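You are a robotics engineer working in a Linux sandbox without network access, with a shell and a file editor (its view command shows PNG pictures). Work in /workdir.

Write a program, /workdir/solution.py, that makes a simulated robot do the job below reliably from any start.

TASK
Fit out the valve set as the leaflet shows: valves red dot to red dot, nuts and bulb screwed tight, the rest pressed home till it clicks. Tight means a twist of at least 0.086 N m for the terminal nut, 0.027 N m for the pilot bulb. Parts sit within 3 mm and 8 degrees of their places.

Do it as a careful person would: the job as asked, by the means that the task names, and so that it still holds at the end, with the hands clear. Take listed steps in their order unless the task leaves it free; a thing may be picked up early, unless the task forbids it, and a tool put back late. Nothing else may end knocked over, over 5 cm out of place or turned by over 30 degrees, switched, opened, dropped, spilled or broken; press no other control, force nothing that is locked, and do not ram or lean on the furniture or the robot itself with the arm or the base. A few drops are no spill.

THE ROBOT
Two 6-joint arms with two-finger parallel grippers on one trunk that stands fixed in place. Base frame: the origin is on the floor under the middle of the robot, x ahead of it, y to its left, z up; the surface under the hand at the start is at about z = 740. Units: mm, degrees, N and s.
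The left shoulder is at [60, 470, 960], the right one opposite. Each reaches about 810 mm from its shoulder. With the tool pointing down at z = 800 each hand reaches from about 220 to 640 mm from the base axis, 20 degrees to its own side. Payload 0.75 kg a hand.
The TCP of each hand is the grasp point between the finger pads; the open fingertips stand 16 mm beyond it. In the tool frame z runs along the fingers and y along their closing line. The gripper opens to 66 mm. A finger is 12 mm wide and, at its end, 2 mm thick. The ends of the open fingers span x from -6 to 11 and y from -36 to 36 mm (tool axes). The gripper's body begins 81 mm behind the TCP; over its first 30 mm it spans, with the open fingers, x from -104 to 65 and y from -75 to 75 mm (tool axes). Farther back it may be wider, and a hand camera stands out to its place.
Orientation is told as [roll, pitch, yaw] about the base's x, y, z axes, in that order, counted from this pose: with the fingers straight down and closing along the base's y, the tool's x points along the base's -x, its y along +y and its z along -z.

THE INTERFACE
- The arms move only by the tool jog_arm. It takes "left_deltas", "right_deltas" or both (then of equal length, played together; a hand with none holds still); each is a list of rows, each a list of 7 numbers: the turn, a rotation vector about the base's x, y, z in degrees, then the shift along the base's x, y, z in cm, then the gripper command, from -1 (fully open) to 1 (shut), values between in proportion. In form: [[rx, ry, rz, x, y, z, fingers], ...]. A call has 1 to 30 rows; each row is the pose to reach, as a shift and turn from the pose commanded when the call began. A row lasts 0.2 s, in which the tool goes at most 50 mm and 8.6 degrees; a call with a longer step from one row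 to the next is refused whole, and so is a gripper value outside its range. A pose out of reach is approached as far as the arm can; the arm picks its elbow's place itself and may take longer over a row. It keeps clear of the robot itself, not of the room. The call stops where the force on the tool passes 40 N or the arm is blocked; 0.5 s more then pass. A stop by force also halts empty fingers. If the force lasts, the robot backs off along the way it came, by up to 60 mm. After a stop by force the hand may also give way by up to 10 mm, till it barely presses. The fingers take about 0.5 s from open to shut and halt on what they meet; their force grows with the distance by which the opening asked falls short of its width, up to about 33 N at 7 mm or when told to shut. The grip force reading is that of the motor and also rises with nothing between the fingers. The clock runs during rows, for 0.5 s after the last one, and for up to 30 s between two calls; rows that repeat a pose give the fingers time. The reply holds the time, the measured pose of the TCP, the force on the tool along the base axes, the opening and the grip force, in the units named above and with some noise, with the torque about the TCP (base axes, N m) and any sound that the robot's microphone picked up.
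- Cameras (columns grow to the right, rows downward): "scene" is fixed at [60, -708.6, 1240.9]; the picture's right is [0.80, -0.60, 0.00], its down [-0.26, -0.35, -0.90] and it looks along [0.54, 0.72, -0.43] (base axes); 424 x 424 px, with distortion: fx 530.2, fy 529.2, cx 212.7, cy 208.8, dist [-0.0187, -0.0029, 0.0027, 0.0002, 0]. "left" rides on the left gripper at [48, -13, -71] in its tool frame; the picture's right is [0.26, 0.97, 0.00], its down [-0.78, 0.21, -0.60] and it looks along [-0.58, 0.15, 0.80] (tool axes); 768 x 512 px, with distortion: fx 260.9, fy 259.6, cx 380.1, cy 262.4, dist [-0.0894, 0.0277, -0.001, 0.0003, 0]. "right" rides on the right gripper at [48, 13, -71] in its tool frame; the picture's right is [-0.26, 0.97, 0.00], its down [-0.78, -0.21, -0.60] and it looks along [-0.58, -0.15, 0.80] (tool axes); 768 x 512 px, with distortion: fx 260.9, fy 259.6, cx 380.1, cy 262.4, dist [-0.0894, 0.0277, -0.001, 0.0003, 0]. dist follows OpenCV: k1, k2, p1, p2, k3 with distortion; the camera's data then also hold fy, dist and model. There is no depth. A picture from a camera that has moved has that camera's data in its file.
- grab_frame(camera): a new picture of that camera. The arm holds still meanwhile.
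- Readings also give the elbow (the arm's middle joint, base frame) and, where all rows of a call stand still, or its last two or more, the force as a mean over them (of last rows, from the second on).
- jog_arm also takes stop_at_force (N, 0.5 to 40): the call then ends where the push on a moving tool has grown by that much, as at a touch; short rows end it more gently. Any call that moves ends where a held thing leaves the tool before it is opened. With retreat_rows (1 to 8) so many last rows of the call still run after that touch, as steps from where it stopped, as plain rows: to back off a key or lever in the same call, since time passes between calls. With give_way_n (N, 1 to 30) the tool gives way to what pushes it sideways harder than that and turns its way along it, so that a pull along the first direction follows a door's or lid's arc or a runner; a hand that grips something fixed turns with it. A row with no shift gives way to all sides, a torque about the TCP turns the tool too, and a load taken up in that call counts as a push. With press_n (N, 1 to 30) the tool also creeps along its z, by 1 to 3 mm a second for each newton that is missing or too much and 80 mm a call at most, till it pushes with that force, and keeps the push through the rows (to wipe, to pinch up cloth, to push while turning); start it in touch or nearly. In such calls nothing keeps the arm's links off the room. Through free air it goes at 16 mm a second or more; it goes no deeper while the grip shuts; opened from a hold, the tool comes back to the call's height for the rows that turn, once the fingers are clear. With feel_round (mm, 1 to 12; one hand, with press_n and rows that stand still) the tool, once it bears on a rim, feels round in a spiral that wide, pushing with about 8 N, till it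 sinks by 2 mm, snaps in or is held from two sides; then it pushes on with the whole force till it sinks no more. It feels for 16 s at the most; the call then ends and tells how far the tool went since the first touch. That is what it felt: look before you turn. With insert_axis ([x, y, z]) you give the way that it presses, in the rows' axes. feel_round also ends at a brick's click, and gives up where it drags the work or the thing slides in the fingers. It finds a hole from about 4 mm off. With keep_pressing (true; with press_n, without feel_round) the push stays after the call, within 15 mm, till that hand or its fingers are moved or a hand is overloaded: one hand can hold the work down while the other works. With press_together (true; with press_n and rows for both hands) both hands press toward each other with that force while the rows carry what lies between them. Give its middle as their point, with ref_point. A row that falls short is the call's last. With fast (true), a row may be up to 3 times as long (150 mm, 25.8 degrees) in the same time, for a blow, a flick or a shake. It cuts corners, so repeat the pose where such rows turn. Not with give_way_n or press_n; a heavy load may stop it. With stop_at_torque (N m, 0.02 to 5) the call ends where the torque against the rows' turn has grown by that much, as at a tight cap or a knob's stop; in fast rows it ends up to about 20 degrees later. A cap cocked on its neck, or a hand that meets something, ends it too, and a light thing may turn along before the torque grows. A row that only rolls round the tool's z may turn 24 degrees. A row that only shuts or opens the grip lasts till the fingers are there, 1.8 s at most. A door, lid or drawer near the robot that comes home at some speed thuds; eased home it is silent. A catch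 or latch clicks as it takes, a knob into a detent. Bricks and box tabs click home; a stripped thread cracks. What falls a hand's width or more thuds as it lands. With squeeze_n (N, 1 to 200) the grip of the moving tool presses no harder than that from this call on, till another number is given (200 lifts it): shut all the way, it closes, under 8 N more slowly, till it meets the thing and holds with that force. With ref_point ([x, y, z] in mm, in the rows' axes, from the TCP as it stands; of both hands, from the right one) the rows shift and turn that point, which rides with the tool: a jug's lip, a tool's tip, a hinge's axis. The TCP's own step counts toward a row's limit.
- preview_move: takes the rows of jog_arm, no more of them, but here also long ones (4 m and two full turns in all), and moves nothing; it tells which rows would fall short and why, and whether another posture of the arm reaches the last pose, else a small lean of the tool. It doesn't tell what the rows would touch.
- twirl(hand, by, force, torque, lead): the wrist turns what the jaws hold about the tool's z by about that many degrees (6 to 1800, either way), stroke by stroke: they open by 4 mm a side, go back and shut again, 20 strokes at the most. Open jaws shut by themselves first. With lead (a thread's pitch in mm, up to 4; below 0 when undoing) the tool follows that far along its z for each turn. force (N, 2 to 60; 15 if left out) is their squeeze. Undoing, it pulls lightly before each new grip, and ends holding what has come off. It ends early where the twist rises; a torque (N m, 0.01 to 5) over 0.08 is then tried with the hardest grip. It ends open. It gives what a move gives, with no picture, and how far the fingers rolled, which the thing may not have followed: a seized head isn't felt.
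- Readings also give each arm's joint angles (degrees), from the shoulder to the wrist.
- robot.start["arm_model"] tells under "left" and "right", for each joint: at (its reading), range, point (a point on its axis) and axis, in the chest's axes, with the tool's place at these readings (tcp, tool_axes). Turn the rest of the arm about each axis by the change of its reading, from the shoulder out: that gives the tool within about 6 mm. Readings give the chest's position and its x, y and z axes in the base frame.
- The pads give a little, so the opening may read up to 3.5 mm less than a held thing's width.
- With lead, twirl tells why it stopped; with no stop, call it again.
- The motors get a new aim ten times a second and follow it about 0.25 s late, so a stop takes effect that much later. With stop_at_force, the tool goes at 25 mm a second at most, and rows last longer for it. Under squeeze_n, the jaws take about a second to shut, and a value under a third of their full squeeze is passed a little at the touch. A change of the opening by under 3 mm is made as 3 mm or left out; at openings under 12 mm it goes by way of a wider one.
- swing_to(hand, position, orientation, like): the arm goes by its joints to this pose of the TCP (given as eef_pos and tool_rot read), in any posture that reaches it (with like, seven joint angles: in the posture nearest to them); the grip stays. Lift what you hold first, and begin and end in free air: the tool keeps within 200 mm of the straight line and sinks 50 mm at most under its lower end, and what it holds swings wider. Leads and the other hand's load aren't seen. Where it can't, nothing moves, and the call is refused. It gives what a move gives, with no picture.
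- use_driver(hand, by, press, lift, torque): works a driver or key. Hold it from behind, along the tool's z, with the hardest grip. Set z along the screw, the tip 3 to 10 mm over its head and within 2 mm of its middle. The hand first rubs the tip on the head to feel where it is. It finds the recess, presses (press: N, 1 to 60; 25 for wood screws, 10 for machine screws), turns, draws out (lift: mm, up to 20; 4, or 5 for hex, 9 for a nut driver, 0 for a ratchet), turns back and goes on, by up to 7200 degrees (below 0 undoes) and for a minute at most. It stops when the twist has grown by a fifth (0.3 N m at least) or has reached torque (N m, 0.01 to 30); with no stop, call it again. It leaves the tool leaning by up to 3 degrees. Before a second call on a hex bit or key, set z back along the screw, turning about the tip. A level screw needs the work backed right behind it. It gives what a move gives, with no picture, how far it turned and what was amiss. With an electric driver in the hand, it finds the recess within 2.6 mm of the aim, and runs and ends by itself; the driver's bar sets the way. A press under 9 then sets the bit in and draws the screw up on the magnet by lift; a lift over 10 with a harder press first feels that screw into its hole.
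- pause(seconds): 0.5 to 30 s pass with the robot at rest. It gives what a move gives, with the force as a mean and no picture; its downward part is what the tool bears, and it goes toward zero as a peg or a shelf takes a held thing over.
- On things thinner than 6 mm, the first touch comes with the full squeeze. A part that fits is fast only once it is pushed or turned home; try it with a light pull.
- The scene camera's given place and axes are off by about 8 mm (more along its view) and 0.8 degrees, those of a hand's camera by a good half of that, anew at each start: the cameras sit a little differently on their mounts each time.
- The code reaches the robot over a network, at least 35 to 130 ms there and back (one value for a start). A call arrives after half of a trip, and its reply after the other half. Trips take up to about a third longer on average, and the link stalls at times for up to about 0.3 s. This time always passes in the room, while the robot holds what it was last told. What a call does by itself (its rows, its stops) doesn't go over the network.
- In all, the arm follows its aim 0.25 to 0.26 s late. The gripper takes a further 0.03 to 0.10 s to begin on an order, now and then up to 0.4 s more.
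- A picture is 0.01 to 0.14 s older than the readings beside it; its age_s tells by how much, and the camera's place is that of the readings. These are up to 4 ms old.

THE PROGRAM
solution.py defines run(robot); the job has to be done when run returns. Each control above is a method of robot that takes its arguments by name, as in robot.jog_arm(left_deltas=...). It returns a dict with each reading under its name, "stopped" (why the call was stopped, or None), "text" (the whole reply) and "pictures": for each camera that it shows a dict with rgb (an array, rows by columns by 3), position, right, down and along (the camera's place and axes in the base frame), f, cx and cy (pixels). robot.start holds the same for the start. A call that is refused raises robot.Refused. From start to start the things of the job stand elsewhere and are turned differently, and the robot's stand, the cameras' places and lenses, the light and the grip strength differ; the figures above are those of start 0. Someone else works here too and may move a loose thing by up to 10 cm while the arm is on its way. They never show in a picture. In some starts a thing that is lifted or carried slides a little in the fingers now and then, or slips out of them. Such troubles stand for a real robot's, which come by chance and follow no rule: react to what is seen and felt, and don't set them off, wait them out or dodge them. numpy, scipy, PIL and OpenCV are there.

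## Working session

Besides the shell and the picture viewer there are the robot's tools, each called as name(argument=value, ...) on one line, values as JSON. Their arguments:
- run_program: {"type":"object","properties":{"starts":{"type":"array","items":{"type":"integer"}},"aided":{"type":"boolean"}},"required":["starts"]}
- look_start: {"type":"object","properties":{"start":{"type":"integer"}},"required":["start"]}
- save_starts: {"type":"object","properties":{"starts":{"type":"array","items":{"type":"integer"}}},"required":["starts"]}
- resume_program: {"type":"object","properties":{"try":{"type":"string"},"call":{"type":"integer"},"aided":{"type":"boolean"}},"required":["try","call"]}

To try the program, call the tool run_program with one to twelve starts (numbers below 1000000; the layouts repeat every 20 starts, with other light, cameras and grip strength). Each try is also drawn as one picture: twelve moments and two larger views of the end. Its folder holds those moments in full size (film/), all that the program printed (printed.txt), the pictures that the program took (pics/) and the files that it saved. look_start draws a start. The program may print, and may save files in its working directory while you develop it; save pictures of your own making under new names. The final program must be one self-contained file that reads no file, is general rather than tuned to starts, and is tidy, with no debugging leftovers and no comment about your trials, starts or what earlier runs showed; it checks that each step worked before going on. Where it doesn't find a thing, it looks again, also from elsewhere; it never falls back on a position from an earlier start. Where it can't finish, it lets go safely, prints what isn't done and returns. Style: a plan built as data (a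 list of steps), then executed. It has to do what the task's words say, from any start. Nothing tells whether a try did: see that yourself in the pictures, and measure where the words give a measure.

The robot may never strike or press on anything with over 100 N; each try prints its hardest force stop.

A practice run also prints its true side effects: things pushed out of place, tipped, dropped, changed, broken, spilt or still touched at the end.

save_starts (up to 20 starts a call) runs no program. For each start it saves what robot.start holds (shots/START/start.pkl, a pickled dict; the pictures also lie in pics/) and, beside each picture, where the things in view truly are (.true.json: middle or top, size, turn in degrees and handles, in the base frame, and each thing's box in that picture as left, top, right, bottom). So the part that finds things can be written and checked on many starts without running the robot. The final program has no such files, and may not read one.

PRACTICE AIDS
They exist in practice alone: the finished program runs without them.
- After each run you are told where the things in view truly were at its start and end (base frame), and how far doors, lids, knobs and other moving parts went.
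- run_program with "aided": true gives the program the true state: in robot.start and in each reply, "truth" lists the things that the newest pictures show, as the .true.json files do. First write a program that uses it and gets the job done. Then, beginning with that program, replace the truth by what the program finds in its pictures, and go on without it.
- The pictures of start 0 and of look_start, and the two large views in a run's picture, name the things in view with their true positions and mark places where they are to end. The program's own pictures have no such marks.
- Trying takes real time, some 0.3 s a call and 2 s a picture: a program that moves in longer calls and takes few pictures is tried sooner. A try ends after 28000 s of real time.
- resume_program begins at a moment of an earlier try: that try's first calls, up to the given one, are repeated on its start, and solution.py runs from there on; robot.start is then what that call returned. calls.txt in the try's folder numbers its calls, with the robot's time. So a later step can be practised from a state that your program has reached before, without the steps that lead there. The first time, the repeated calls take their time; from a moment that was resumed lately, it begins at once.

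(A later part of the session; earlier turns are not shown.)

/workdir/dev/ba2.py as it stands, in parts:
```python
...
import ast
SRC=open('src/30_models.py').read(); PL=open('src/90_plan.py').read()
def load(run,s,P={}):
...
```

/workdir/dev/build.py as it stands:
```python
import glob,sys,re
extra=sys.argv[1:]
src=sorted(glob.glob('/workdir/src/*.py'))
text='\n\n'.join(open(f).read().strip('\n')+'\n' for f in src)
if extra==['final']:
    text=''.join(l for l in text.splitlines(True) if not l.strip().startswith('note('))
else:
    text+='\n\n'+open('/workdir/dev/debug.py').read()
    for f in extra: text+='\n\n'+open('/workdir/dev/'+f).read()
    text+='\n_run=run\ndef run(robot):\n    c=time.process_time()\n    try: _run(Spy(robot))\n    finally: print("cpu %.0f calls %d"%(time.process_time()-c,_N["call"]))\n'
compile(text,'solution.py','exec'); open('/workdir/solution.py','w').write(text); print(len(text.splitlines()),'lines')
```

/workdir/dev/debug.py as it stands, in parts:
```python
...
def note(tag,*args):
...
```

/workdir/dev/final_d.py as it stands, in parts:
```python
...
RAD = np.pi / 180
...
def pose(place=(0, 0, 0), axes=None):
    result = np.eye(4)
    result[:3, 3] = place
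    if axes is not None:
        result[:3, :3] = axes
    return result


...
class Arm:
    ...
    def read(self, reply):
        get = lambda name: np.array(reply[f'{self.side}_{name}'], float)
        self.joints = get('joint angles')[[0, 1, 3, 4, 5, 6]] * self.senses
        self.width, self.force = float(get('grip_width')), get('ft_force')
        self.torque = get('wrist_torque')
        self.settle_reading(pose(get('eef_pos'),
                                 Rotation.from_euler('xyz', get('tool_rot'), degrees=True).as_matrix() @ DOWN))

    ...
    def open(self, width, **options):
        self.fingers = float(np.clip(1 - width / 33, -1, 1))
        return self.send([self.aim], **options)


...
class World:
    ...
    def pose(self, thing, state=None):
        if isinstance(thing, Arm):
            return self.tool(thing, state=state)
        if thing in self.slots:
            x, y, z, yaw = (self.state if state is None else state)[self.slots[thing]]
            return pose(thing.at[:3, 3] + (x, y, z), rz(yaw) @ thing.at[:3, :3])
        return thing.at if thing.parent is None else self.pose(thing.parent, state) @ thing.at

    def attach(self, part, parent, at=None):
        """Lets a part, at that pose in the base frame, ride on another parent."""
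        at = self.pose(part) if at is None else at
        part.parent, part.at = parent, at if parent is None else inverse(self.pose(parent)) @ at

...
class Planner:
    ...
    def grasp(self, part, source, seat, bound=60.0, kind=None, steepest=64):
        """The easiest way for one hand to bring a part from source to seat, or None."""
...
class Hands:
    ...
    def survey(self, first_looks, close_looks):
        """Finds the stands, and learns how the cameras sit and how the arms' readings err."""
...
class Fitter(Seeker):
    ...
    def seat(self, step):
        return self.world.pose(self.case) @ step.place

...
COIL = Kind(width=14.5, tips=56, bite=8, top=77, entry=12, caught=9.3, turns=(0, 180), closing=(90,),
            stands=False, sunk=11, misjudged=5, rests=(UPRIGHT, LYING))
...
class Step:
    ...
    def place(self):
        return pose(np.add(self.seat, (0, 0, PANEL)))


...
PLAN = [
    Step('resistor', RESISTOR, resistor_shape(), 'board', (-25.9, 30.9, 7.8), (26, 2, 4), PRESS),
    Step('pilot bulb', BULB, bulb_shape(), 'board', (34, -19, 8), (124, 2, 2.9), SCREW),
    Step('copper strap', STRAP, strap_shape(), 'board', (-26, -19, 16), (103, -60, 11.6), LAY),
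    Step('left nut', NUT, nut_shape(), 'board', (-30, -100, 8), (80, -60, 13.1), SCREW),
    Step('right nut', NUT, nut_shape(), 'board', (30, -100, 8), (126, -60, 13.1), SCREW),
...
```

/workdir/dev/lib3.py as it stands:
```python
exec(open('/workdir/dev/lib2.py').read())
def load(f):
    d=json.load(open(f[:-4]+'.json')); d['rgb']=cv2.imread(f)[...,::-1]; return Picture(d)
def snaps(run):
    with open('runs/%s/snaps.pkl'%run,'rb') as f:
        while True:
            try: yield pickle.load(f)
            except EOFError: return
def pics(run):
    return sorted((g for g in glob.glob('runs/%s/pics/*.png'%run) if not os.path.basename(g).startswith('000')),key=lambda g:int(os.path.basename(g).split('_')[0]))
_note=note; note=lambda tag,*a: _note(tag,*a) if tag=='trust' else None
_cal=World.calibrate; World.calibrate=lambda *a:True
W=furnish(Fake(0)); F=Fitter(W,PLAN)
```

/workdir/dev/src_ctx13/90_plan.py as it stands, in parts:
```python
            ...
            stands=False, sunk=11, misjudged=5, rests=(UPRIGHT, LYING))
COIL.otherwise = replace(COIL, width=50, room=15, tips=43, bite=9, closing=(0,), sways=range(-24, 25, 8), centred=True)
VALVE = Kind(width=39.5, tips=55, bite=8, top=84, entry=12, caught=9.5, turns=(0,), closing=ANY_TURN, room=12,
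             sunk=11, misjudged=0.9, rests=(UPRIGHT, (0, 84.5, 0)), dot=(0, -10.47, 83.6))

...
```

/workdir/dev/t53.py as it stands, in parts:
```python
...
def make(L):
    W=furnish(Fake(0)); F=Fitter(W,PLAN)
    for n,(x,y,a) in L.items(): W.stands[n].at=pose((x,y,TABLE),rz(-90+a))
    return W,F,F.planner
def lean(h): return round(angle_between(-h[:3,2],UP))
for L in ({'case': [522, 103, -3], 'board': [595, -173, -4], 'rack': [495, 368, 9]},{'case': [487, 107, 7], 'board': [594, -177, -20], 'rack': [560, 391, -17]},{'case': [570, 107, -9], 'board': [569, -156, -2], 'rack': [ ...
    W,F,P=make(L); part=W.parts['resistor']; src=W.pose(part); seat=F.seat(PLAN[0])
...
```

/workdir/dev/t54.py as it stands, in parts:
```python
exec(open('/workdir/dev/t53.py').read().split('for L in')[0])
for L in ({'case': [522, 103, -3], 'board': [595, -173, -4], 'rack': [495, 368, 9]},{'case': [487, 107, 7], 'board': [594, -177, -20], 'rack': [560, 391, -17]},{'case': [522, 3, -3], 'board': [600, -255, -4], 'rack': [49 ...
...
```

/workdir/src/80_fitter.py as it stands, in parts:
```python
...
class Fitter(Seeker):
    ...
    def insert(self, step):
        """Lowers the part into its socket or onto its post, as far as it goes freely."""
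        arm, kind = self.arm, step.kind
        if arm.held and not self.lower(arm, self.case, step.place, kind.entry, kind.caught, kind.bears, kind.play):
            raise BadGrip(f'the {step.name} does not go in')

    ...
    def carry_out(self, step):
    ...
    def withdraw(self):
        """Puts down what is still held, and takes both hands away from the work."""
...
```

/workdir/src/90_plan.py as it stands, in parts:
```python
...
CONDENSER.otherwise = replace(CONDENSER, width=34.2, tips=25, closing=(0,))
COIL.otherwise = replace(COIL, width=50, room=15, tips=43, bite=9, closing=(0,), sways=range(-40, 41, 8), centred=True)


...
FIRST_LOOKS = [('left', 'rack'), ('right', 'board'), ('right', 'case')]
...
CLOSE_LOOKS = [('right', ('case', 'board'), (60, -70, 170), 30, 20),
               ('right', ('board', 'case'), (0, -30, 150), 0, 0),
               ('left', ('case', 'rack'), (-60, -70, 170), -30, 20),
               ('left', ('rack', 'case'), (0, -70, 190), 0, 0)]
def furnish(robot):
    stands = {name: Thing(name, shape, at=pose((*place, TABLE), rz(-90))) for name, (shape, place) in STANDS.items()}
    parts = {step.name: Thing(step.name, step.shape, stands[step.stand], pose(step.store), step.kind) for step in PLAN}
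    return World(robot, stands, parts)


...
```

```bash
cd /workdir; grep -n -A75 "===== green" runs/047_start715/log.txt | cut -c1-170 | head -90; echo; grep -n -B3 -A3 "stopped" runs/047_start717/log.txt | cut -c1-200 | head -20
```

```text
181:  [80] ===== green coil
182-  [80] STATE [-258.71  -93.27  -44.45] tilt [0. 0.] yaw -19.43
183-  [80] STATE [-258.71  -93.27  -44.45] tilt [0. 0.] yaw -19.43
184-  [80] grasp left 5.76 -26.76 0
185-81 jog_a r4 t120.1 [563.3, -77.9, 889.6] F [-0.2, -0.1, -2.3] T [0.07, -0.09, -0.01] w 47.8 0.1   
186-  [81] glide err [ 0.25 -0.09 -1.11] rot [-0.1  -0.17  0.26] q [25.65 52.36 51.51 49.29 63.6  94.36] e [-0.01  2.52  0.66 -0.05  0.06 -0.44]
187-82 swing r t122.1 [330.8, -329.5, 992.8] F [3.9, 1.9, 1.7] T [0.07, -0.05, -0.1] w 47.8 0.1   
188-83 jog_a l1 t123.0 [323.5, 330.4, 991.1] F [0.2, -0.9, -0.9] T [0.01, 0.03, -0.04] w 65.9 0.1   
189-84 swing l t125.4 [453.1, 344.1, 894.1] F [1.2, -0.1, 1.9] T [-0.02, 0.08, -0.04] w 65.9 0.0   
190-85 jog_a l5 t127.0 [454.4, 345.3, 858.8] F [1.2, 0.3, 1.4] T [-0.08, 0.05, 0.02] w 65.9 0.1   
191-  [85] glide err [1.34 1.15 0.06] rot [ 0.25 -0.09  0.08] q [  3.49  18.96 126.76 -84.62  48.29  13.69] e [ 0.23  0.25  0.02  0.35 -0.08 -0.4 ]
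192-  [86] track rack sup 0.62 n 530 [ 0.74  0.85  1.43  0.04 -0.23  0.23]
193-  [86] part green coil sup 0.60 n 46 score 15.93 [-0.69 -2.11  0.29  0.08 -0.15 -0.55]
194-87 jog_a l5 t129.1 [453.2, 346.1, 826.6] F [-0.8, -0.5, 2.6] T [0.04, 0.07, 0.05] w 65.9 0.1   
195-  [87] glide err [ 0.53  0.64 -0.22] rot [ 0.2   0.17 -0.03] q [  3.78  24.73 126.86 -89.51  48.48  21.46] e [-0.24  0.25  0.03  0.57 -0.19 -0.72]
196-  [88] track rack sup 0.58 n 561 [ 0.26 -0.12 -0.24 -0.02  0.02  0.08]
197-  [88] part green coil sup 0.36 n 79 score 7.87 [ 1.13  1.31  0.05 -0.05 -0.01 -0.53]
198-  [88] part green coil sup 0.49 n 86 score 14.34 [ 1.48  8.32 -0.69 -0.11 -0.34 -0.01]
199-89 jog_a l4 t131.1 [460.9, 344.2, 810.1] F [-3.1, 0.5, 2.9] T [0.06, 0.05, 0.02] w 65.9 0.1   
200-  [89] glide err [0.25 2.15 0.14] rot [ 0.21 -0.04 -0.08] q [  3.42  28.56 124.91 -91.63  48.49  23.97] e [ 0.58  0.17  0.81  0.62 -0.06 -0.38]
201-90 jog_a l3 t132.3 [460.8, 344.0, 809.6] F [-3.3, -0.4, 2.1] T [0.08, 0.03, 0.09] w 65.9 0.1   
202-  [90] glide err [ 0.14  1.95 -0.36] rot [ 0.23 -0.04 -0.16] q [  3.4   28.65 124.88 -91.63  48.5   24.07] e [ 0.55  0.27  0.37  0.62 -0.05 -0.28]
203-91 jog_a l1 t133.9 [462.2, 342.5, 812.9] F [-2.1, 1.0, 6.7] T [-0.01, 0.1, 0.0] w 48.1 33.2 {'squeeze_n': 200.0}  
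204-  [91] closed 48.10
205-92 jog_a l4 t135.3 [463.3, 342.8, 842.3] F [4.0, 0.7, -4.5] T [-0.03, -0.02, -0.03] w 48.1 32.3   
206-  [92] glide err [2.05 0.8  1.44] rot [ 0.47 -0.57 -0.19] q [  3.28  23.2  124.92 -87.5   48.77  17.79] e [ 0.27  1.36 -0.05  0.23 -0.34  0.33]
207-  [93] track rack sup 0.65 n 484 [-0.06  0.51  0.06  0.04 -0.07  0.02]
208-  [93] part green coil sup 0.30 n 176 score 6.37 [-2.31  0.21 -0.22 -0.04  2.06  1.25]
209-  [93] part green coil sup 0.50 n 76 score 14.10 [-3.32  0.2  -0.18 -0.01  2.89  1.21]
210-  [93] part green coil sup 0.51 n 76 score 15.73 [ 2.8   0.01  0.02  0.02 -2.08 -2.67]
211-  [93] held 0 depth 0.22 change [-0.89 -0.04 -0.36 -0.57 -2.99  0.77]
212-94 jog_a l8 t138.2 [460.7, 341.6, 946.9] F [-1.0, 0.9, -4.6] T [0.01, -0.06, 0.08] w 48.1 32.7   
213-  [94] glide err [0.78 0.26 0.28] rot [ 0.49 -0.11  0.02] q [  3.12   7.2  121.26 -70.51  52.8   -7.72] e [ 0.1   1.45  0.71  0.45 -0.39 -0.18]
214-95 swing l t140.1 [555.3, 95.2, 936.5] F [-4.9, 3.0, 0.8] T [0.01, 0.0, -0.08] w 48.1 32.3   
215-96 jog_a l6 t141.9 [557.8, 93.4, 890.6] F [0.5, -0.1, 1.3] T [-0.07, 0.06, -0.04] w 48.1 32.2   
216-  [96] glide err [-0.2   0.24  0.29] rot [-0.04 -0.04  0.14] q [-33.14  34.12  90.35 -83.21  12.58 -34.71] e [ 0.24  0.43  0.39 -0.5  -0.04  0.26]
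217-  [97] track case sup 0.67 n 1026 [ 0.26 -0.73 -0.09 -0.13  0.   -0.02]
218-  [97] part green coil sup 0.52 n 76 score 15.66 [ 1.33  0.1  -0.12  0.04 -1.12 -0.98]
219-  [97] part green coil sup 0.50 n 76 score 14.75 [-1.    0.39 -0.56 -0.02  1.03 -0.01]
220-  [97] held 0 depth 0.35 change [ 0.38  0.01  0.17 -0.    1.49  0.02]
221-98 jog_a l4 t143.9 [558.0, 94.4, 868.4] F [-2.0, 3.0, 0.8] T [0.0, -0.01, -0.04] w 48.1 32.7   
222-  [98] glide err [ 0.36  1.41 -3.09] rot [ 0.5   0.02 -0.01] q [-33.59  36.36  90.34 -87.42  10.78 -30.12] e [ 0.34  0.77  0.48  0.82 -0.07 -0.6 ]
223-  [99] track case sup 0.68 n 969 [ 0.13 -0.03  0.07 -0.03  0.    0.01]
224-  [99] part green coil sup 0.50 n 130 score 17.14 [ 2.14  0.27 -0.53  0.07 -1.48 -1.21]
225-  [99] held 0 depth 0.96 change [ 0.8   0.09  0.38  0.04  1.91 -0.01]
226-100 jog_a l3 t145.6 [556.9, 95.0, 865.4] F [-1.4, 1.3, -0.5] T [-0.03, 0.0, -0.07] w 48.1 32.5   
227-  [100] glide err [-0.26  1.37 -2.08] rot [ 0.03  0.01 -0.2 ] q [-34.13  36.37  90.3  -81.33   9.2  -36.63] e [ 0.45  1.46  1.19 -3.07  0.33  3.48]
228-  [100] FOOT 17.50 [-0.29  1.39 15.41] probe [0. 0.] drift [0. 0. 0.]
229-101 jog_a l3 t146.8 [557.7, 94.9, 863.3] F [-4.8, 2.2, 3.6] T [-0.03, 0.07, -0.02] w 48.1 32.4   
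230-  [101] glide err [ 0.26  2.15 -0.79] rot [-0.13  0.13  0.28] q [-34.2   36.69  90.22 -83.21   8.85 -35.22] e [ 0.46  0.45  1.24 -2.19  0.11  2.14]
231-  [101] FOOT 14.00 [ 0.34  1.2  13.22] probe [0. 0.] drift [-0.17  0.83  0.  ]
232-102 jog_a l3 t148.1 [558.9, 93.2, 863.3] F [-4.5, 3.4, 5.9] T [-0.04, 0.09, -0.02] w 48.1 32.9   
233-  [102] glide err [1.5  1.23 2.51] rot [-0.19 -0.29  0.19] q [-34.31  36.98  89.93 -85.83   8.67 -32.44] e [ 0.43  0.3   0.96 -1.39  0.06  1.25]
234-  [102] FOOT 10.50 [ 1.78 -0.5  13.06] probe [0. 0.] drift [0.03 1.55 0.  ]
235-103 jog_a l3 t149.3 [559.5, 92.3, 863.5] F [-3.5, 4.1, 8.1] T [0.0, 0.13, 0.01] w 48.1 32.6   
236-  [103] glide err [1.97 0.37 6.05] rot [-0.5 -0.3  0.3] q [-34.34  37.12  89.81 -87.82   8.68 -30.72] e [ 0.41  0.02  0.8   0.27  0.08 -0.7 ]
237-  [103] FOOT 7.00 [ 2.27 -1.65 13.14] probe [0. 0.] drift [0.03 1.55 0.  ]
238-  [103] missed [ 2.27 -1.65 13.14]
239-104 jog_a l3 t150.7 [558.0, 92.8, 869.3] F [2.1, -0.5, -3.8] T [0.02, -0.03, 0.01] w 48.1 32.2   
240-  [104] glide err [ 1.73  0.38 -0.97] rot [ 0.11 -0.08  0.03] q [-34.39  36.24  89.48 -73.61   8.99 -44.6 ] e [ 0.38  2.43  0.47  0.46 -0.05 -0.16]
241-105 jog_a l3 t152.2 [558.3, 92.5, 870.1] F [0.7, -0.1, -0.1] T [-0.01, 0.0, -0.07] w 48.1 32.7   
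242-  [105] glide err [1.79 0.28 2.92] rot [-0.14 -0.45  0.06] q [-34.41  36.2   89.75 -78.7    8.75 -39.51] e [ 0.37  0.83  0.11 -0.98 -0.01  0.99]
243-  [105] FOOT 17.50 [ 1.71 -1.41 20.48] probe [-0.5  0. ] drift [0.03 1.55 0.  ]
244-106 jog_a l3 t153.4 [555.9, 92.6, 863.5] F [0.5, -0.3, 3.7] T [-0.07, -0.12, 0.02] w 48.1 32.4   
245-  [106] glide err [ 0.37 -0.22 -0.69] rot [-0.04 -0.15  0.16] q [-34.58  36.63  90.4  -85.14   8.46 -33.25] e [ 0.21  0.65  0.24 -2.03 -0.21  1.82]
246-  [106] FOOT 14.00 [-1.32 -0.95 13.33] probe [-0.5  0. ] drift [1.36 0.71 0.  ]
247-107 jog_a l3 t154.7 [555.9, 92.9, 863.5] F [-3.7, 2.2, 6.5] T [0.0, 0.04, 0.04] w 48.1 32.8   
248-  [107] glide err [-0.1  -0.48  2.76] rot [-0.26  0.13 -0.02] q [-34.4   36.65  90.37 -84.72   8.97 -33.73] e [-0.24  0.25  0.17  1.99  0.2  -2.35]
249-  [107] FOOT 10.50 [-1.6  -0.88 13.29] probe [-0.5  0. ] drift [0.87 0.14 0.  ]
250-  [107] missed [-1.6  -0.88 13.29]
251-108 jog_a l3 t155.9 [555.8, 94.2, 871.2] F [0.3, -1.2, -3.7] T [0.05, 0.0, 0.06] w 48.1 32.5   
252-  [108] glide err [-0.2   0.48  0.74] rot [-0.06  0.01  0.02] q [-34.35  35.63  90.28 -75.71   9.07 -42.61] e [-0.2   1.99  1.04 -0.32  0.09  0.43]
253-109 jog_a l3 t157.2 [556.2, 93.6, 868.6] F [-1.7, 1.0, 2.5] T [-0.07, 0.09, -0.07] w 48.1 32.3   
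254-  [109] glide err [-0.03  0.05  1.27] rot [-0.23 -0.01  0.03] q [-34.35  36.03  90.3  -80.     9.01 -38.4 ] e [-0.03  0.37  0.99 -0.95  0.21  0.68]
255-  [109] FOOT 17.50 [-0.89 -0.32 18.8 ] probe [0. 0.] drift [0.87 0.14 0.  ]
256-110 jog_a l3 t158.4 [556.2, 93.4, 863.1] F [-4.1, 3.3, 3.6] T [-0.04, 0.06, -0.01] w 48.1 33.1   

1-  [0] mount left sup 0.84 n 253 score 48.64 [-2.55  1.83 -0.35 -0.06  0.29 -0.65] 1
2-  [0] mount right sup 0.83 n 272 score 49.66 [ 0.25 -1.34 -9.03 -0.18 -0.25 -0.09] 1
3-1 swing l t6.5 [411.3, 269.9, 1002.4] F [5.4, -4.1, 1.2] T [-0.02, 0.03, 0.05] w 66.0 0.0   
4:2 grab ['stopped', 'text', 'taken', 'pictures'] taken
5-  [2] mount left sup 0.81 n 253 score 46.46 [-2.6   1.84 -0.37 -0.07  0.31 -0.66] 2
6-  [2] find rack sup 0.61 n 606 [0.61]
7-3 swing r t12.2 [410.2, -274.7, 1000.2] F [-0.1, -0.2, 0.7] T [-0.03, 0.09, 0.08] w 66.0 0.1   
--
409-  [164] push 18 9.03 [-0.43 -2.78] steer [0.   2.16] [-2.1 -1.  14.6]
410-165 jog_a l3 t229.4 [572.7, 40.9, 863.2] F [-3.8, -0.9, 18.6] T [-0.05, -0.25, -0.01] w 48.3 33.1   
411-  [165] push 22 8.21 [-0.68 -1.99] steer [0.  3.2] [-3.8 -0.9 18.6]
412:166 jog_a l3 t230.6 [572.1, 43.2, 855.7] F [1.1, -0.9, 0.7] T [-0.27, 0.08, -0.12] w 48.3 32.8  stopped in row 3 (left hand): the force on the tool passed its limit at 40 N (the readings are from 
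413-  [166] pushed [-1.45  0.61  0.4 ]
414-167 jog_a l2 t231.6 [572.1, 43.2, 855.7] F [1.4, -1.0, -1.1] T [-0.12, 0.16, -0.03] w 48.3 32.8   ['stops so far: 1, the hardest at 40 N']
415-168 jog_a l2 t232.5 [572.2, 43.1, 855.8] F [2.3, -2.3, -1.0] T [-0.1, 0.16, -0.05] w 48.3 33.6   ['stops so far: 1, the hardest at 40 N']
```

```bash
cd /workdir; cat dev/callpics.py; ls runs/047_start715/pics | grep png | sort -n | tr '\n' ' ' | cut -c1-1500; echo;  ls runs/047_start712/pics | grep png | sort -n | tr '\n' ' ' | rev | cut -c1-500 | rev
```

```text
import cv2,numpy as np,glob,os,sys
# callpics.py run:call ...
def pic(run,call):
    calls=[l.split() for l in open('/workdir/runs/%s/calls.txt'%run) if l[0].isdigit()]
    k=sum(1 for c in calls if c[-1]=='grab_frame' and int(c[0])<=call)
    f=sorted((g for g in glob.glob('/workdir/runs/%s/pics/*.png'%run) if not os.path.basename(g).startswith('000')),key=lambda g:int(os.path.basename(g).split('_')[0]))[k-1]
    im=cv2.imread(f)[::-1,::-1][80:440,150:630].copy(); cv2.putText(im,'%s %d'%(run[-3:],call),(3,14),0,.5,(0,255,255)); return im
ims=[pic(a.split(':')[0],int(a.split(':')[1])) for a in sys.argv[1:]]
while len(ims)%3: ims.append(ims[0]*0)
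cv2.imwrite('/workdir/v.png',np.vstack([np.hstack(ims[k:k+3]) for k in range(0,len(ims),3)]))
000_left.png 000_right.png 000_scene.png 003_left.png 005_right.png 009_right.png 013_right.png 015_right.png 019_left.png 022_left.png 027_right.png 029_right.png 035_right.png 039_right.png 041_right.png 063_right.png 069_right.png 072_right.png 077_right.png 079_right.png 081_right.png 099_right.png 107_left.png 109_left.png 115_left.png 120_left.png 122_left.png 138_left.png 153_left.png 168_left.png 184_left.png 202_left.png 205_left.png 219_left.png 222_left.png 230_left.png 233_left.png 239_left.png 243_left.png 246_left.png 251_left.png 
bash: rev: command not found
bash: rev: command not found
```

```bash
cd /workdir; python dev/build.py; cat > dev/t55.py <<'E'
exec(open('/workdir/dev/t53.py').read().split('for L in')[0])
for L in ({'case': [576, -96, 1], 'board': [531, -360, -1], 'rack': [457, 209, 27]},{'case': [564, -104, -8], 'board': [482, -377, 8], 'rack': [563, 191, 12]},{'case': [563, -109, 0], 'board': [574, -373, 14], 'rack': [492, 179, -16]},{'case': [550, -107, -8], 'board': [506, -378, -13], 'rack': [540, 181, 15]},{'case': [575, -94, -4], 'board': [551, -376, -3], 'rack': [585, 183, 26]},{'case': [572, -97, 0], 'board': [474, -383, 17], 'rack': [503, 189, 18]},{'case': [541, -92, -4], 'board': [456, -373, 6], 'rack': [506, 172, 15]}):
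    W,F,P=make(L); out=[]
    for st in PLAN[:11]: W.attach(W.parts[st.name],W.stands['case'],F.seat(st))
    st=PLAN[11]; part=W.parts[st.name]
    for m in (24,28,32,40):
        g=P.grasp(part,W.pose(part),F.seat(st),kind=replace(COIL.otherwise,sways=range(-m,m+1,4))); out.append(g and (round(g.cost),'lean',round(-np.arcsin(g.place[2,0])/RAD),'sway',round(np.arcsin(g.place[2,1])/RAD)))
    print(L['case'],out,g.place[:3,:3].round(2).tolist())
E
python dev/t55.py; grep -h "grasp left" runs/047_*/log.txt; grep -h "grasp left" runs/042_*/log.txt | head -5; cp dev/final_d.py solution.py
```

```text
2237 lines
[576, -96, 1] [None, (14, 'lean', 41, 'sway', 28), (13, 'lean', 36, 'sway', 32), (13, 'lean', 31, 'sway', 36)] [[-0.77, 0.0, 0.64], [0.38, 0.81, 0.45], [-0.52, 0.59, -0.62]]
[564, -104, -8] [None, None, None, (15, 'lean', 29, 'sway', 40)] [[-0.77, 0.0, 0.64], [0.41, 0.77, 0.49], [-0.49, 0.64, -0.59]]
[563, -109, 0] [None, (15, 'lean', -41, 'sway', -28), (14, 'lean', 36, 'sway', 32), (14, 'lean', 31, 'sway', 36)] [[-0.77, 0.0, 0.64], [0.38, 0.81, 0.45], [-0.52, 0.59, -0.62]]
[550, -107, -8] [None, None, (14, 'lean', 36, 'sway', 32), (13, 'lean', 29, 'sway', 40)] [[-0.77, 0.0, 0.64], [0.41, 0.77, 0.49], [-0.49, 0.64, -0.59]]
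[575, -94, -4] [None, None, (16, 'lean', 39, 'sway', 32), (15, 'lean', 32, 'sway', 40)] [[-0.72, 0.0, 0.69], [0.45, 0.77, 0.46], [-0.53, 0.64, -0.55]]
[572, -97, 0] [None, (14, 'lean', 41, 'sway', 28), (13, 'lean', 36, 'sway', 32), (13, 'lean', 34, 'sway', 36)] [[-0.72, 0.0, 0.69], [0.41, 0.81, 0.42], [-0.56, 0.59, -0.58]]
[541, -92, -4] [(10, 'lean', 43, 'sway', 24), (10, 'lean', 38, 'sway', 28), (10, 'lean', 36, 'sway', 32), (10, 'lean', 36, 'sway', 32)] [[-0.72, 0.0, 0.69], [0.37, 0.85, 0.38], [-0.59, 0.53, -0.61]]
  [80] grasp left 5.49 -26.76 0
  [187] grasp left 4.67 26.76 0
  [230] grasp left 4.85 26.76 0
  [80] grasp left 4.22 26.76 0
  [192] grasp left 4.05 26.76 0
  [228] grasp left 3.47 26.76 0
  [247] grasp left 7.75 37.13 0
  [80] grasp left 5.76 -26.76 0
  [189] grasp left 9.30 34.70 0
  [209] grasp left 14.46 37.13 0
  [76] grasp left 8.12 29.50 0
  [115] grasp left 8.66 32.15 0
  [77] grasp left 3.55 26.76 0
  [97] grasp left 10.43 34.70 0
  [155] grasp left 3.18 26.76 0
  [127] grasp left 6.38 34.70 0
  [264] grasp left 4.35 26.76 0
  [16] grasp left 1.65 35.96 0
  [48] grasp left 2.04 -35.96 0
  [79] grasp left 2.01 -35.96 0
  [16] grasp left 1.61 35.96 0
  [51] grasp left 1.88 -35.96 0
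```

```bash
cd /workdir; python - <<'E'
import sys; sys.path.insert(0,'/workdir/dev'); from sub import *
sub('src/90_plan.py','''sways=range(-40, 41, 8), centred=True)
''','''sways=range(-24, 25, 8), centred=True)
COIL.otherwise.otherwise = replace(COIL.otherwise, sways=(-32, 32))
''')
E
cat > dev/x_other.py <<'E'
_hold=hold
def hold(kind,h,lean,sway):
    if kind.width==50:
        lean=np.sign(lean+.1)*max(abs(lean),44)
        a=_hold(kind,h,lean,32)
        return a if a[2,1]*lean>0 else _hold(kind,h,lean,-32)
    return _hold(kind,h,lean,sway)
def run(robot):
    F=Fitter(furnish(robot),PLAN); F.survey(FIRST_LOOKS,CLOSE_LOOKS)
    g=F.planner.grasp
    def grasp(part,a,b,bound=60.,kind=None,steepest=64):
        k=kind or part.kind
        if part.name=='yellow coil' and k in (COIL,COIL.otherwise): return None
        return g(part,a,b,bound,kind,steepest)
    F.planner.grasp=grasp
    for st in PLAN[10:12]:
        note('=====',st.name,F)
        try: F.carry_out(st)
        except Trouble as t: print('FAILED',st.name,t); break
    F.withdraw()
ATTEMPTS=4
E
python dev/build.py x_other.py
```

```text
2261 lines
```

run_program(starts=[722,717,721,715,712,707])

```text
start 722: the program ran to its end; ended at 144 s after 100 calls; force stops 0; side effects: none; picture: runs/048_start722/film.png
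truly, at the start (base frame, mm): valve set case middle [502.0, -97.0, 777.0], turned -95.0 degrees; copper strap middle [537.0, -328.0, 760.0], turned -86.0 degrees; silvered valve middle [467.0, 165.0, 791.0], turned -106.0 degrees; silvered valve middle [590.0, 129.0, 791.0], turned -106.0 degrees; silvered valve middle [406.0, 183.0, 791.0], turned -106.0 degrees; blue valve middle [529.0, 147.0, 791.0], turned -106.0 degrees; red coil middle [586.0, 190.0, 787.0], turned -106.0 degrees; green coil middle [442.0, 232.0, 787.0], turned -106.0 degrees; yellow coil middle [514.0, 211.0, 787.0], turned -106.0 degrees; plug-in condenser middle [591.0, -381.0, 773.0], turned -86.0 degrees; resistor cartridge middle [586.0, -324.0, 754.0], turned -86.0 degrees; tuning wheel middle [650.0, -315.0, 758.0], turned -86.0 degrees; tuning wheel middle [655.0, -375.0, 758.0], turned -86.0 degrees; small knob middle [497.0, -327.0, 756.0], turned -86.0 degrees; small knob middle [501.0, -386.0, 756.0], turned -86.0 degrees; terminal nut middle [456.0, -330.0, 753.0], turned -86.0 degrees
truly, at the end (base frame, mm): valve set case middle [502.0, -97.0, 777.0], turned -95.0 degrees; copper strap middle [537.0, -328.0, 760.0], turned -86.0 degrees; silvered valve middle [467.0, 165.0, 791.0], turned -106.0 degrees; silvered valve middle [590.0, 129.0, 791.0], turned -106.0 degrees; silvered valve middle [406.0, 183.0, 791.0], turned -106.0 degrees; blue valve middle [529.0, 147.0, 791.0], turned -106.0 degrees; red coil middle [586.0, 190.0, 787.0], turned -106.0 degrees; green coil middle [511.0, -23.0, 832.0], turned -95.0 degrees; yellow coil middle [507.0, -69.0, 832.0], turned -95.0 degrees; plug-in condenser middle [591.0, -381.0, 773.0], turned -86.0 degrees; resistor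 cartridge middle [586.0, -324.0, 754.0], turned -86.0 degrees; tuning wheel middle [650.0, -315.0, 758.0], turned -86.0 degrees; tuning wheel middle [655.0, -375.0, 758.0], turned -86.0 degrees; small knob middle [497.0, -327.0, 756.0], turned -86.0 degrees; small knob middle [501.0, -386.0, 756.0], turned -86.0 degrees; terminal nut middle [456.0, -330.0, 753.0], turned -86.0 degrees
cpu 29 calls 99

start 717: the program ran to its end; ended at 120 s after 83 calls; force stops 0; side effects: none; picture: runs/048_start717/film.png
truly, at the start (base frame, mm): valve set case middle [575.0, 1.0, 777.0], turned -83.0 degrees; copper strap middle [557.0, -251.0, 760.0], turned -80.0 degrees; silvered valve middle [476.0, 285.0, 791.0], turned -116.0 degrees; silvered valve middle [592.0, 230.0, 791.0], turned -116.0 degrees; silvered valve middle [419.0, 313.0, 791.0], turned -116.0 degrees; blue valve middle [534.0, 257.0, 791.0], turned -116.0 degrees; red coil middle [598.0, 291.0, 787.0], turned -116.0 degrees; green coil middle [463.0, 356.0, 787.0], turned -116.0 degrees; yellow coil middle [530.0, 323.0, 787.0], turned -116.0 degrees; plug-in condenser middle [616.0, -299.0, 773.0], turned -80.0 degrees; resistor cartridge middle [606.0, -242.0, 754.0], turned -80.0 degrees; tuning wheel middle [668.0, -227.0, 758.0], turned -80.0 degrees; tuning wheel middle [679.0, -286.0, 758.0], turned -80.0 degrees; small knob middle [517.0, -255.0, 756.0], turned -80.0 degrees; small knob middle [528.0, -314.0, 756.0], turned -80.0 degrees; terminal nut middle [476.0, -262.0, 753.0], turned -80.0 degrees
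truly, at the end (base frame, mm): valve set case middle [575.0, 1.0, 777.0], turned -83.0 degrees; copper strap middle [557.0, -251.0, 760.0], turned -80.0 degrees; silvered valve middle [476.0, 285.0, 791.0], turned -116.0 degrees; silvered valve middle [592.0, 230.0, 791.0], turned -116.0 degrees; silvered valve middle [419.0, 313.0, 791.0], turned -116.0 degrees; blue valve middle [534.0, 257.0, 791.0], turned -116.0 degrees; red coil middle [598.0, 291.0, 787.0], turned -116.0 degrees; green coil middle [568.0, 75.0, 832.0], turned -83.0 degrees; yellow coil middle [574.0, 29.0, 832.0], turned -82.0 degrees; plug-in condenser middle [616.0, -299.0, 773.0], turned -80.0 degrees; resistor cartridge middle [606.0, -242.0, 754.0], turned -80.0 degrees; tuning wheel middle [668.0, -227.0, 758.0], turned -80.0 degrees; tuning wheel middle [679.0, -286.0, 758.0], turned -80.0 degrees; small knob middle [517.0, -255.0, 756.0], turned -80.0 degrees; small knob middle [528.0, -314.0, 756.0], turned -80.0 degrees; terminal nut middle [476.0, -262.0, 753.0], turned -80.0 degrees
cpu 29 calls 82

start 721: the program ran to its end; ended at 129 s after 96 calls; force stops 0; side effects: none; picture: runs/048_start721/film.png
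truly, at the start (base frame, mm): valve set case middle [573.0, -6.0, 777.0], turned -91.0 degrees; copper strap middle [512.0, -256.0, 760.0], turned -80.0 degrees; silvered valve middle [560.0, 259.0, 791.0], turned -84.0 degrees; silvered valve middle [687.0, 273.0, 791.0], turned -84.0 degrees; silvered valve middle [496.0, 252.0, 791.0], turned -84.0 degrees; blue valve middle [623.0, 266.0, 791.0], turned -84.0 degrees; red coil middle [660.0, 328.0, 787.0], turned -84.0 degrees; green coil middle [511.0, 312.0, 787.0], turned -84.0 degrees; yellow coil middle [585.0, 320.0, 787.0], turned -84.0 degrees; plug-in condenser middle [571.0, -305.0, 773.0], turned -80.0 degrees; resistor cartridge middle [560.0, -248.0, 754.0], turned -80.0 degrees; tuning wheel middle [623.0, -234.0, 758.0], turned -80.0 degrees; tuning wheel middle [633.0, -293.0, 758.0], turned -80.0 degrees; small knob middle [471.0, -259.0, 756.0], turned -80.0 degrees; small knob middle [481.0, -318.0, 756.0], turned -80.0 degrees; terminal nut middle [431.0, -266.0, 753.0], turned -80.0 degrees
truly, at the end (base frame, mm): valve set case middle [573.0, -6.0, 777.0], turned -91.0 degrees; copper strap middle [512.0, -256.0, 760.0], turned -80.0 degrees; silvered valve middle [560.0, 259.0, 791.0], turned -84.0 degrees; silvered valve middle [687.0, 273.0, 791.0], turned -84.0 degrees; silvered valve middle [496.0, 252.0, 791.0], turned -84.0 degrees; blue valve middle [623.0, 266.0, 791.0], turned -84.0 degrees; red coil middle [660.0, 328.0, 787.0], turned -84.0 degrees; green coil middle [577.0, 68.0, 832.0], turned -91.0 degrees; yellow coil middle [576.0, 22.0, 832.0], turned -91.0 degrees; plug-in condenser middle [571.0, -305.0, 773.0], turned -80.0 degrees; resistor cartridge middle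 [560.0, -248.0, 754.0], turned -80.0 degrees; tuning wheel middle [623.0, -234.0, 758.0], turned -80.0 degrees; tuning wheel middle [633.0, -293.0, 758.0], turned -80.0 degrees; small knob middle [471.0, -259.0, 756.0], turned -80.0 degrees; small knob middle [481.0, -318.0, 756.0], turned -80.0 degrees; terminal nut middle [431.0, -266.0, 753.0], turned -80.0 degrees
cpu 26 calls 96

start 715: the program ran to its end; ended at 125 s after 85 calls; force stops 0; side effects: none; picture: runs/048_start715/film.png
truly, at the start (base frame, mm): valve set case middle [558.0, 8.0, 777.0], turned -86.0 degrees; copper strap middle [552.0, -248.0, 760.0], turned -107.0 degrees; silvered valve middle [470.0, 266.0, 791.0], turned -106.0 degrees; silvered valve middle [593.0, 232.0, 791.0], turned -106.0 degrees; silvered valve middle [408.0, 283.0, 791.0], turned -106.0 degrees; blue valve middle [531.0, 249.0, 791.0], turned -106.0 degrees; red coil middle [588.0, 293.0, 787.0], turned -106.0 degrees; green coil middle [444.0, 334.0, 787.0], turned -106.0 degrees; yellow coil middle [516.0, 313.0, 787.0], turned -106.0 degrees; plug-in condenser middle [584.0, -318.0, 773.0], turned -107.0 degrees; resistor cartridge middle [600.0, -262.0, 754.0], turned -107.0 degrees; tuning wheel middle [663.0, -277.0, 758.0], turned -107.0 degrees; tuning wheel middle [646.0, -334.0, 758.0], turned -107.0 degrees; small knob middle [515.0, -233.0, 756.0], turned -107.0 degrees; small knob middle [498.0, -290.0, 756.0], turned -107.0 degrees; terminal nut middle [476.0, -221.0, 753.0], turned -107.0 degrees
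truly, at the end (base frame, mm): valve set case middle [558.0, 8.0, 777.0], turned -86.0 degrees; copper strap middle [552.0, -248.0, 760.0], turned -107.0 degrees; silvered valve middle [470.0, 266.0, 791.0], turned -106.0 degrees; silvered valve middle [593.0, 232.0, 791.0], turned -106.0 degrees; silvered valve middle [408.0, 283.0, 791.0], turned -106.0 degrees; blue valve middle [531.0, 249.0, 791.0], turned -106.0 degrees; red coil middle [588.0, 293.0, 787.0], turned -106.0 degrees; green coil middle [555.0, 82.0, 832.0], turned -86.0 degrees; yellow coil middle [558.0, 36.0, 832.0], turned -85.0 degrees; plug-in condenser middle [584.0, -318.0, 773.0], turned -107.0 degrees; resistor cartridge middle [600.0, -262.0, 754.0], turned -107.0 degrees; tuning wheel middle [663.0, -277.0, 758.0], turned -107.0 degrees; tuning wheel middle [646.0, -334.0, 758.0], turned -107.0 degrees; small knob middle [515.0, -233.0, 756.0], turned -107.0 degrees; small knob middle [498.0, -290.0, 756.0], turned -107.0 degrees; terminal nut middle [476.0, -221.0, 753.0], turned -107.0 degrees
cpu 28 calls 85

start 712: the program ran to its end; ended at 362 s after 284 calls; force stops 0; side effects: none; picture: runs/048_start712/film.png
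truly, at the start (base frame, mm): valve set case middle [557.0, 2.0, 777.0], turned -92.0 degrees; copper strap middle [471.0, -245.0, 760.0], turned -86.0 degrees; silvered valve middle [457.0, 229.0, 791.0], turned -78.0 degrees; silvered valve middle [582.0, 256.0, 791.0], turned -78.0 degrees; silvered valve middle [395.0, 215.0, 791.0], turned -78.0 degrees; blue valve middle [520.0, 242.0, 791.0], turned -78.0 degrees; red coil middle [549.0, 308.0, 787.0], turned -78.0 degrees; green coil middle [403.0, 276.0, 787.0], turned -78.0 degrees; yellow coil middle [476.0, 292.0, 787.0], turned -78.0 degrees; plug-in condenser middle [524.0, -300.0, 773.0], turned -86.0 degrees; resistor cartridge middle [520.0, -242.0, 754.0], turned -86.0 degrees; tuning wheel middle [584.0, -234.0, 758.0], turned -86.0 degrees; tuning wheel middle [588.0, -293.0, 758.0], turned -86.0 degrees; small knob middle [431.0, -244.0, 756.0], turned -86.0 degrees; small knob middle [435.0, -303.0, 756.0], turned -86.0 degrees; terminal nut middle [390.0, -246.0, 753.0], turned -86.0 degrees
truly, at the end (base frame, mm): valve set case middle [557.0, 2.0, 777.0], turned -92.0 degrees; copper strap middle [471.0, -245.0, 760.0], turned -86.0 degrees; silvered valve middle [457.0, 229.0, 791.0], turned -78.0 degrees; silvered valve middle [582.0, 256.0, 791.0], turned -78.0 degrees; silvered valve middle [394.0, 215.0, 791.0], turned -78.0 degrees; blue valve middle [520.0, 242.0, 791.0], turned -78.0 degrees; red coil middle [549.0, 308.0, 787.0], turned -78.0 degrees; green coil middle [561.0, 76.0, 832.0], turned -90.0 degrees; yellow coil middle [560.0, 30.0, 832.0], turned -91.0 degrees; plug-in condenser middle [524.0, -300.0, 773.0], turned -86.0 degrees; resistor cartridge middle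 [520.0, -242.0, 754.0], turned -86.0 degrees; tuning wheel middle [584.0, -234.0, 758.0], turned -86.0 degrees; tuning wheel middle [588.0, -293.0, 758.0], turned -86.0 degrees; small knob middle [431.0, -244.0, 756.0], turned -86.0 degrees; small knob middle [435.0, -303.0, 756.0], turned -86.0 degrees; terminal nut middle [390.0, -246.0, 753.0], turned -86.0 degrees
yellow coil: the yellow coil does not go in
   at call 141
yellow coil: the yellow coil is not in its socket
   at call 203
yellow coil: the yellow coil is not in its socket
   at call 222
cpu 38 calls 281

start 707: the program ran to its end; ended at 188 s after 140 calls; force stops 0; side effects: none; picture: runs/048_start707/film.png
truly, at the start (base frame, mm): valve set case middle [562.0, 6.0, 777.0], turned -89.0 degrees; copper strap middle [523.0, -273.0, 760.0], turned -75.0 degrees; silvered valve middle [541.0, 248.0, 791.0], turned -66.0 degrees; silvered valve middle [658.0, 301.0, 791.0], turned -66.0 degrees; silvered valve middle [483.0, 222.0, 791.0], turned -66.0 degrees; blue valve middle [599.0, 275.0, 791.0], turned -66.0 degrees; red coil middle [615.0, 345.0, 787.0], turned -66.0 degrees; green coil middle [478.0, 284.0, 787.0], turned -66.0 degrees; yellow coil middle [546.0, 314.0, 787.0], turned -66.0 degrees; plug-in condenser middle [586.0, -316.0, 773.0], turned -75.0 degrees; resistor cartridge middle [571.0, -260.0, 754.0], turned -75.0 degrees; tuning wheel middle [632.0, -239.0, 758.0], turned -75.0 degrees; tuning wheel middle [647.0, -297.0, 758.0], turned -75.0 degrees; small knob middle [483.0, -279.0, 756.0], turned -75.0 degrees; small knob middle [499.0, -337.0, 756.0], turned -75.0 degrees; terminal nut middle [444.0, -290.0, 753.0], turned -75.0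 degrees
truly, at the end (base frame, mm): valve set case middle [562.0, 6.0, 777.0], turned -89.0 degrees; copper strap middle [523.0, -273.0, 760.0], turned -75.0 degrees; silvered valve middle [541.0, 248.0, 791.0], turned -66.0 degrees; silvered valve middle [658.0, 301.0, 791.0], turned -66.0 degrees; silvered valve middle [483.0, 222.0, 791.0], turned -66.0 degrees; blue valve middle [599.0, 275.0, 791.0], turned -66.0 degrees; red coil middle [615.0, 345.0, 787.0], turned -66.0 degrees; green coil middle [563.0, 80.0, 832.0], turned -88.0 degrees; yellow coil middle [564.0, 34.0, 832.0], turned -89.0 degrees; plug-in condenser middle [586.0, -316.0, 773.0], turned -75.0 degrees; resistor cartridge middle [571.0, -260.0, 754.0], turned -75.0 degrees; tuning wheel middle [632.0, -239.0, 758.0], turned -75.0 degrees; tuning wheel middle [647.0, -297.0, 758.0], turned -75.0 degrees; small knob middle [483.0, -279.0, 756.0], turned -75.0 degrees; small knob middle [499.0, -337.0, 756.0], turned -75.0 degrees; terminal nut middle [444.0, -290.0, 753.0], turned -75.0 degrees
yellow coil: the yellow coil is not in its socket
   at call 76
cpu 31 calls 139
```

```bash
cd /workdir; python dev/build.py final; awk 'length>120' solution.py | wc -l; grep -c 'note(' solution.py; diff dev/final_d.py solution.py; cp solution.py dev/final_e.py
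```

```text
2119 lines
0
0
1810c1810
<             grasp = plan(part.kind)
---
>             return self.fetch(step)
2048d2047
< COIL.otherwise = replace(COIL, width=50, room=15, tips=43, bite=9, closing=(0,), sways=range(-24, 25, 8), centred=True)
2050a2050,2053
> RESISTOR.otherwise = RESISTOR.makeshift
> CONDENSER.otherwise = replace(CONDENSER, width=34.2, tips=25, closing=(0,))
> COIL.otherwise = replace(COIL, width=50, room=15, tips=43, bite=9, closing=(0,), sways=range(-24, 25, 8), centred=True)
> COIL.otherwise.otherwise = replace(COIL.otherwise, sways=(-32, 32))
```

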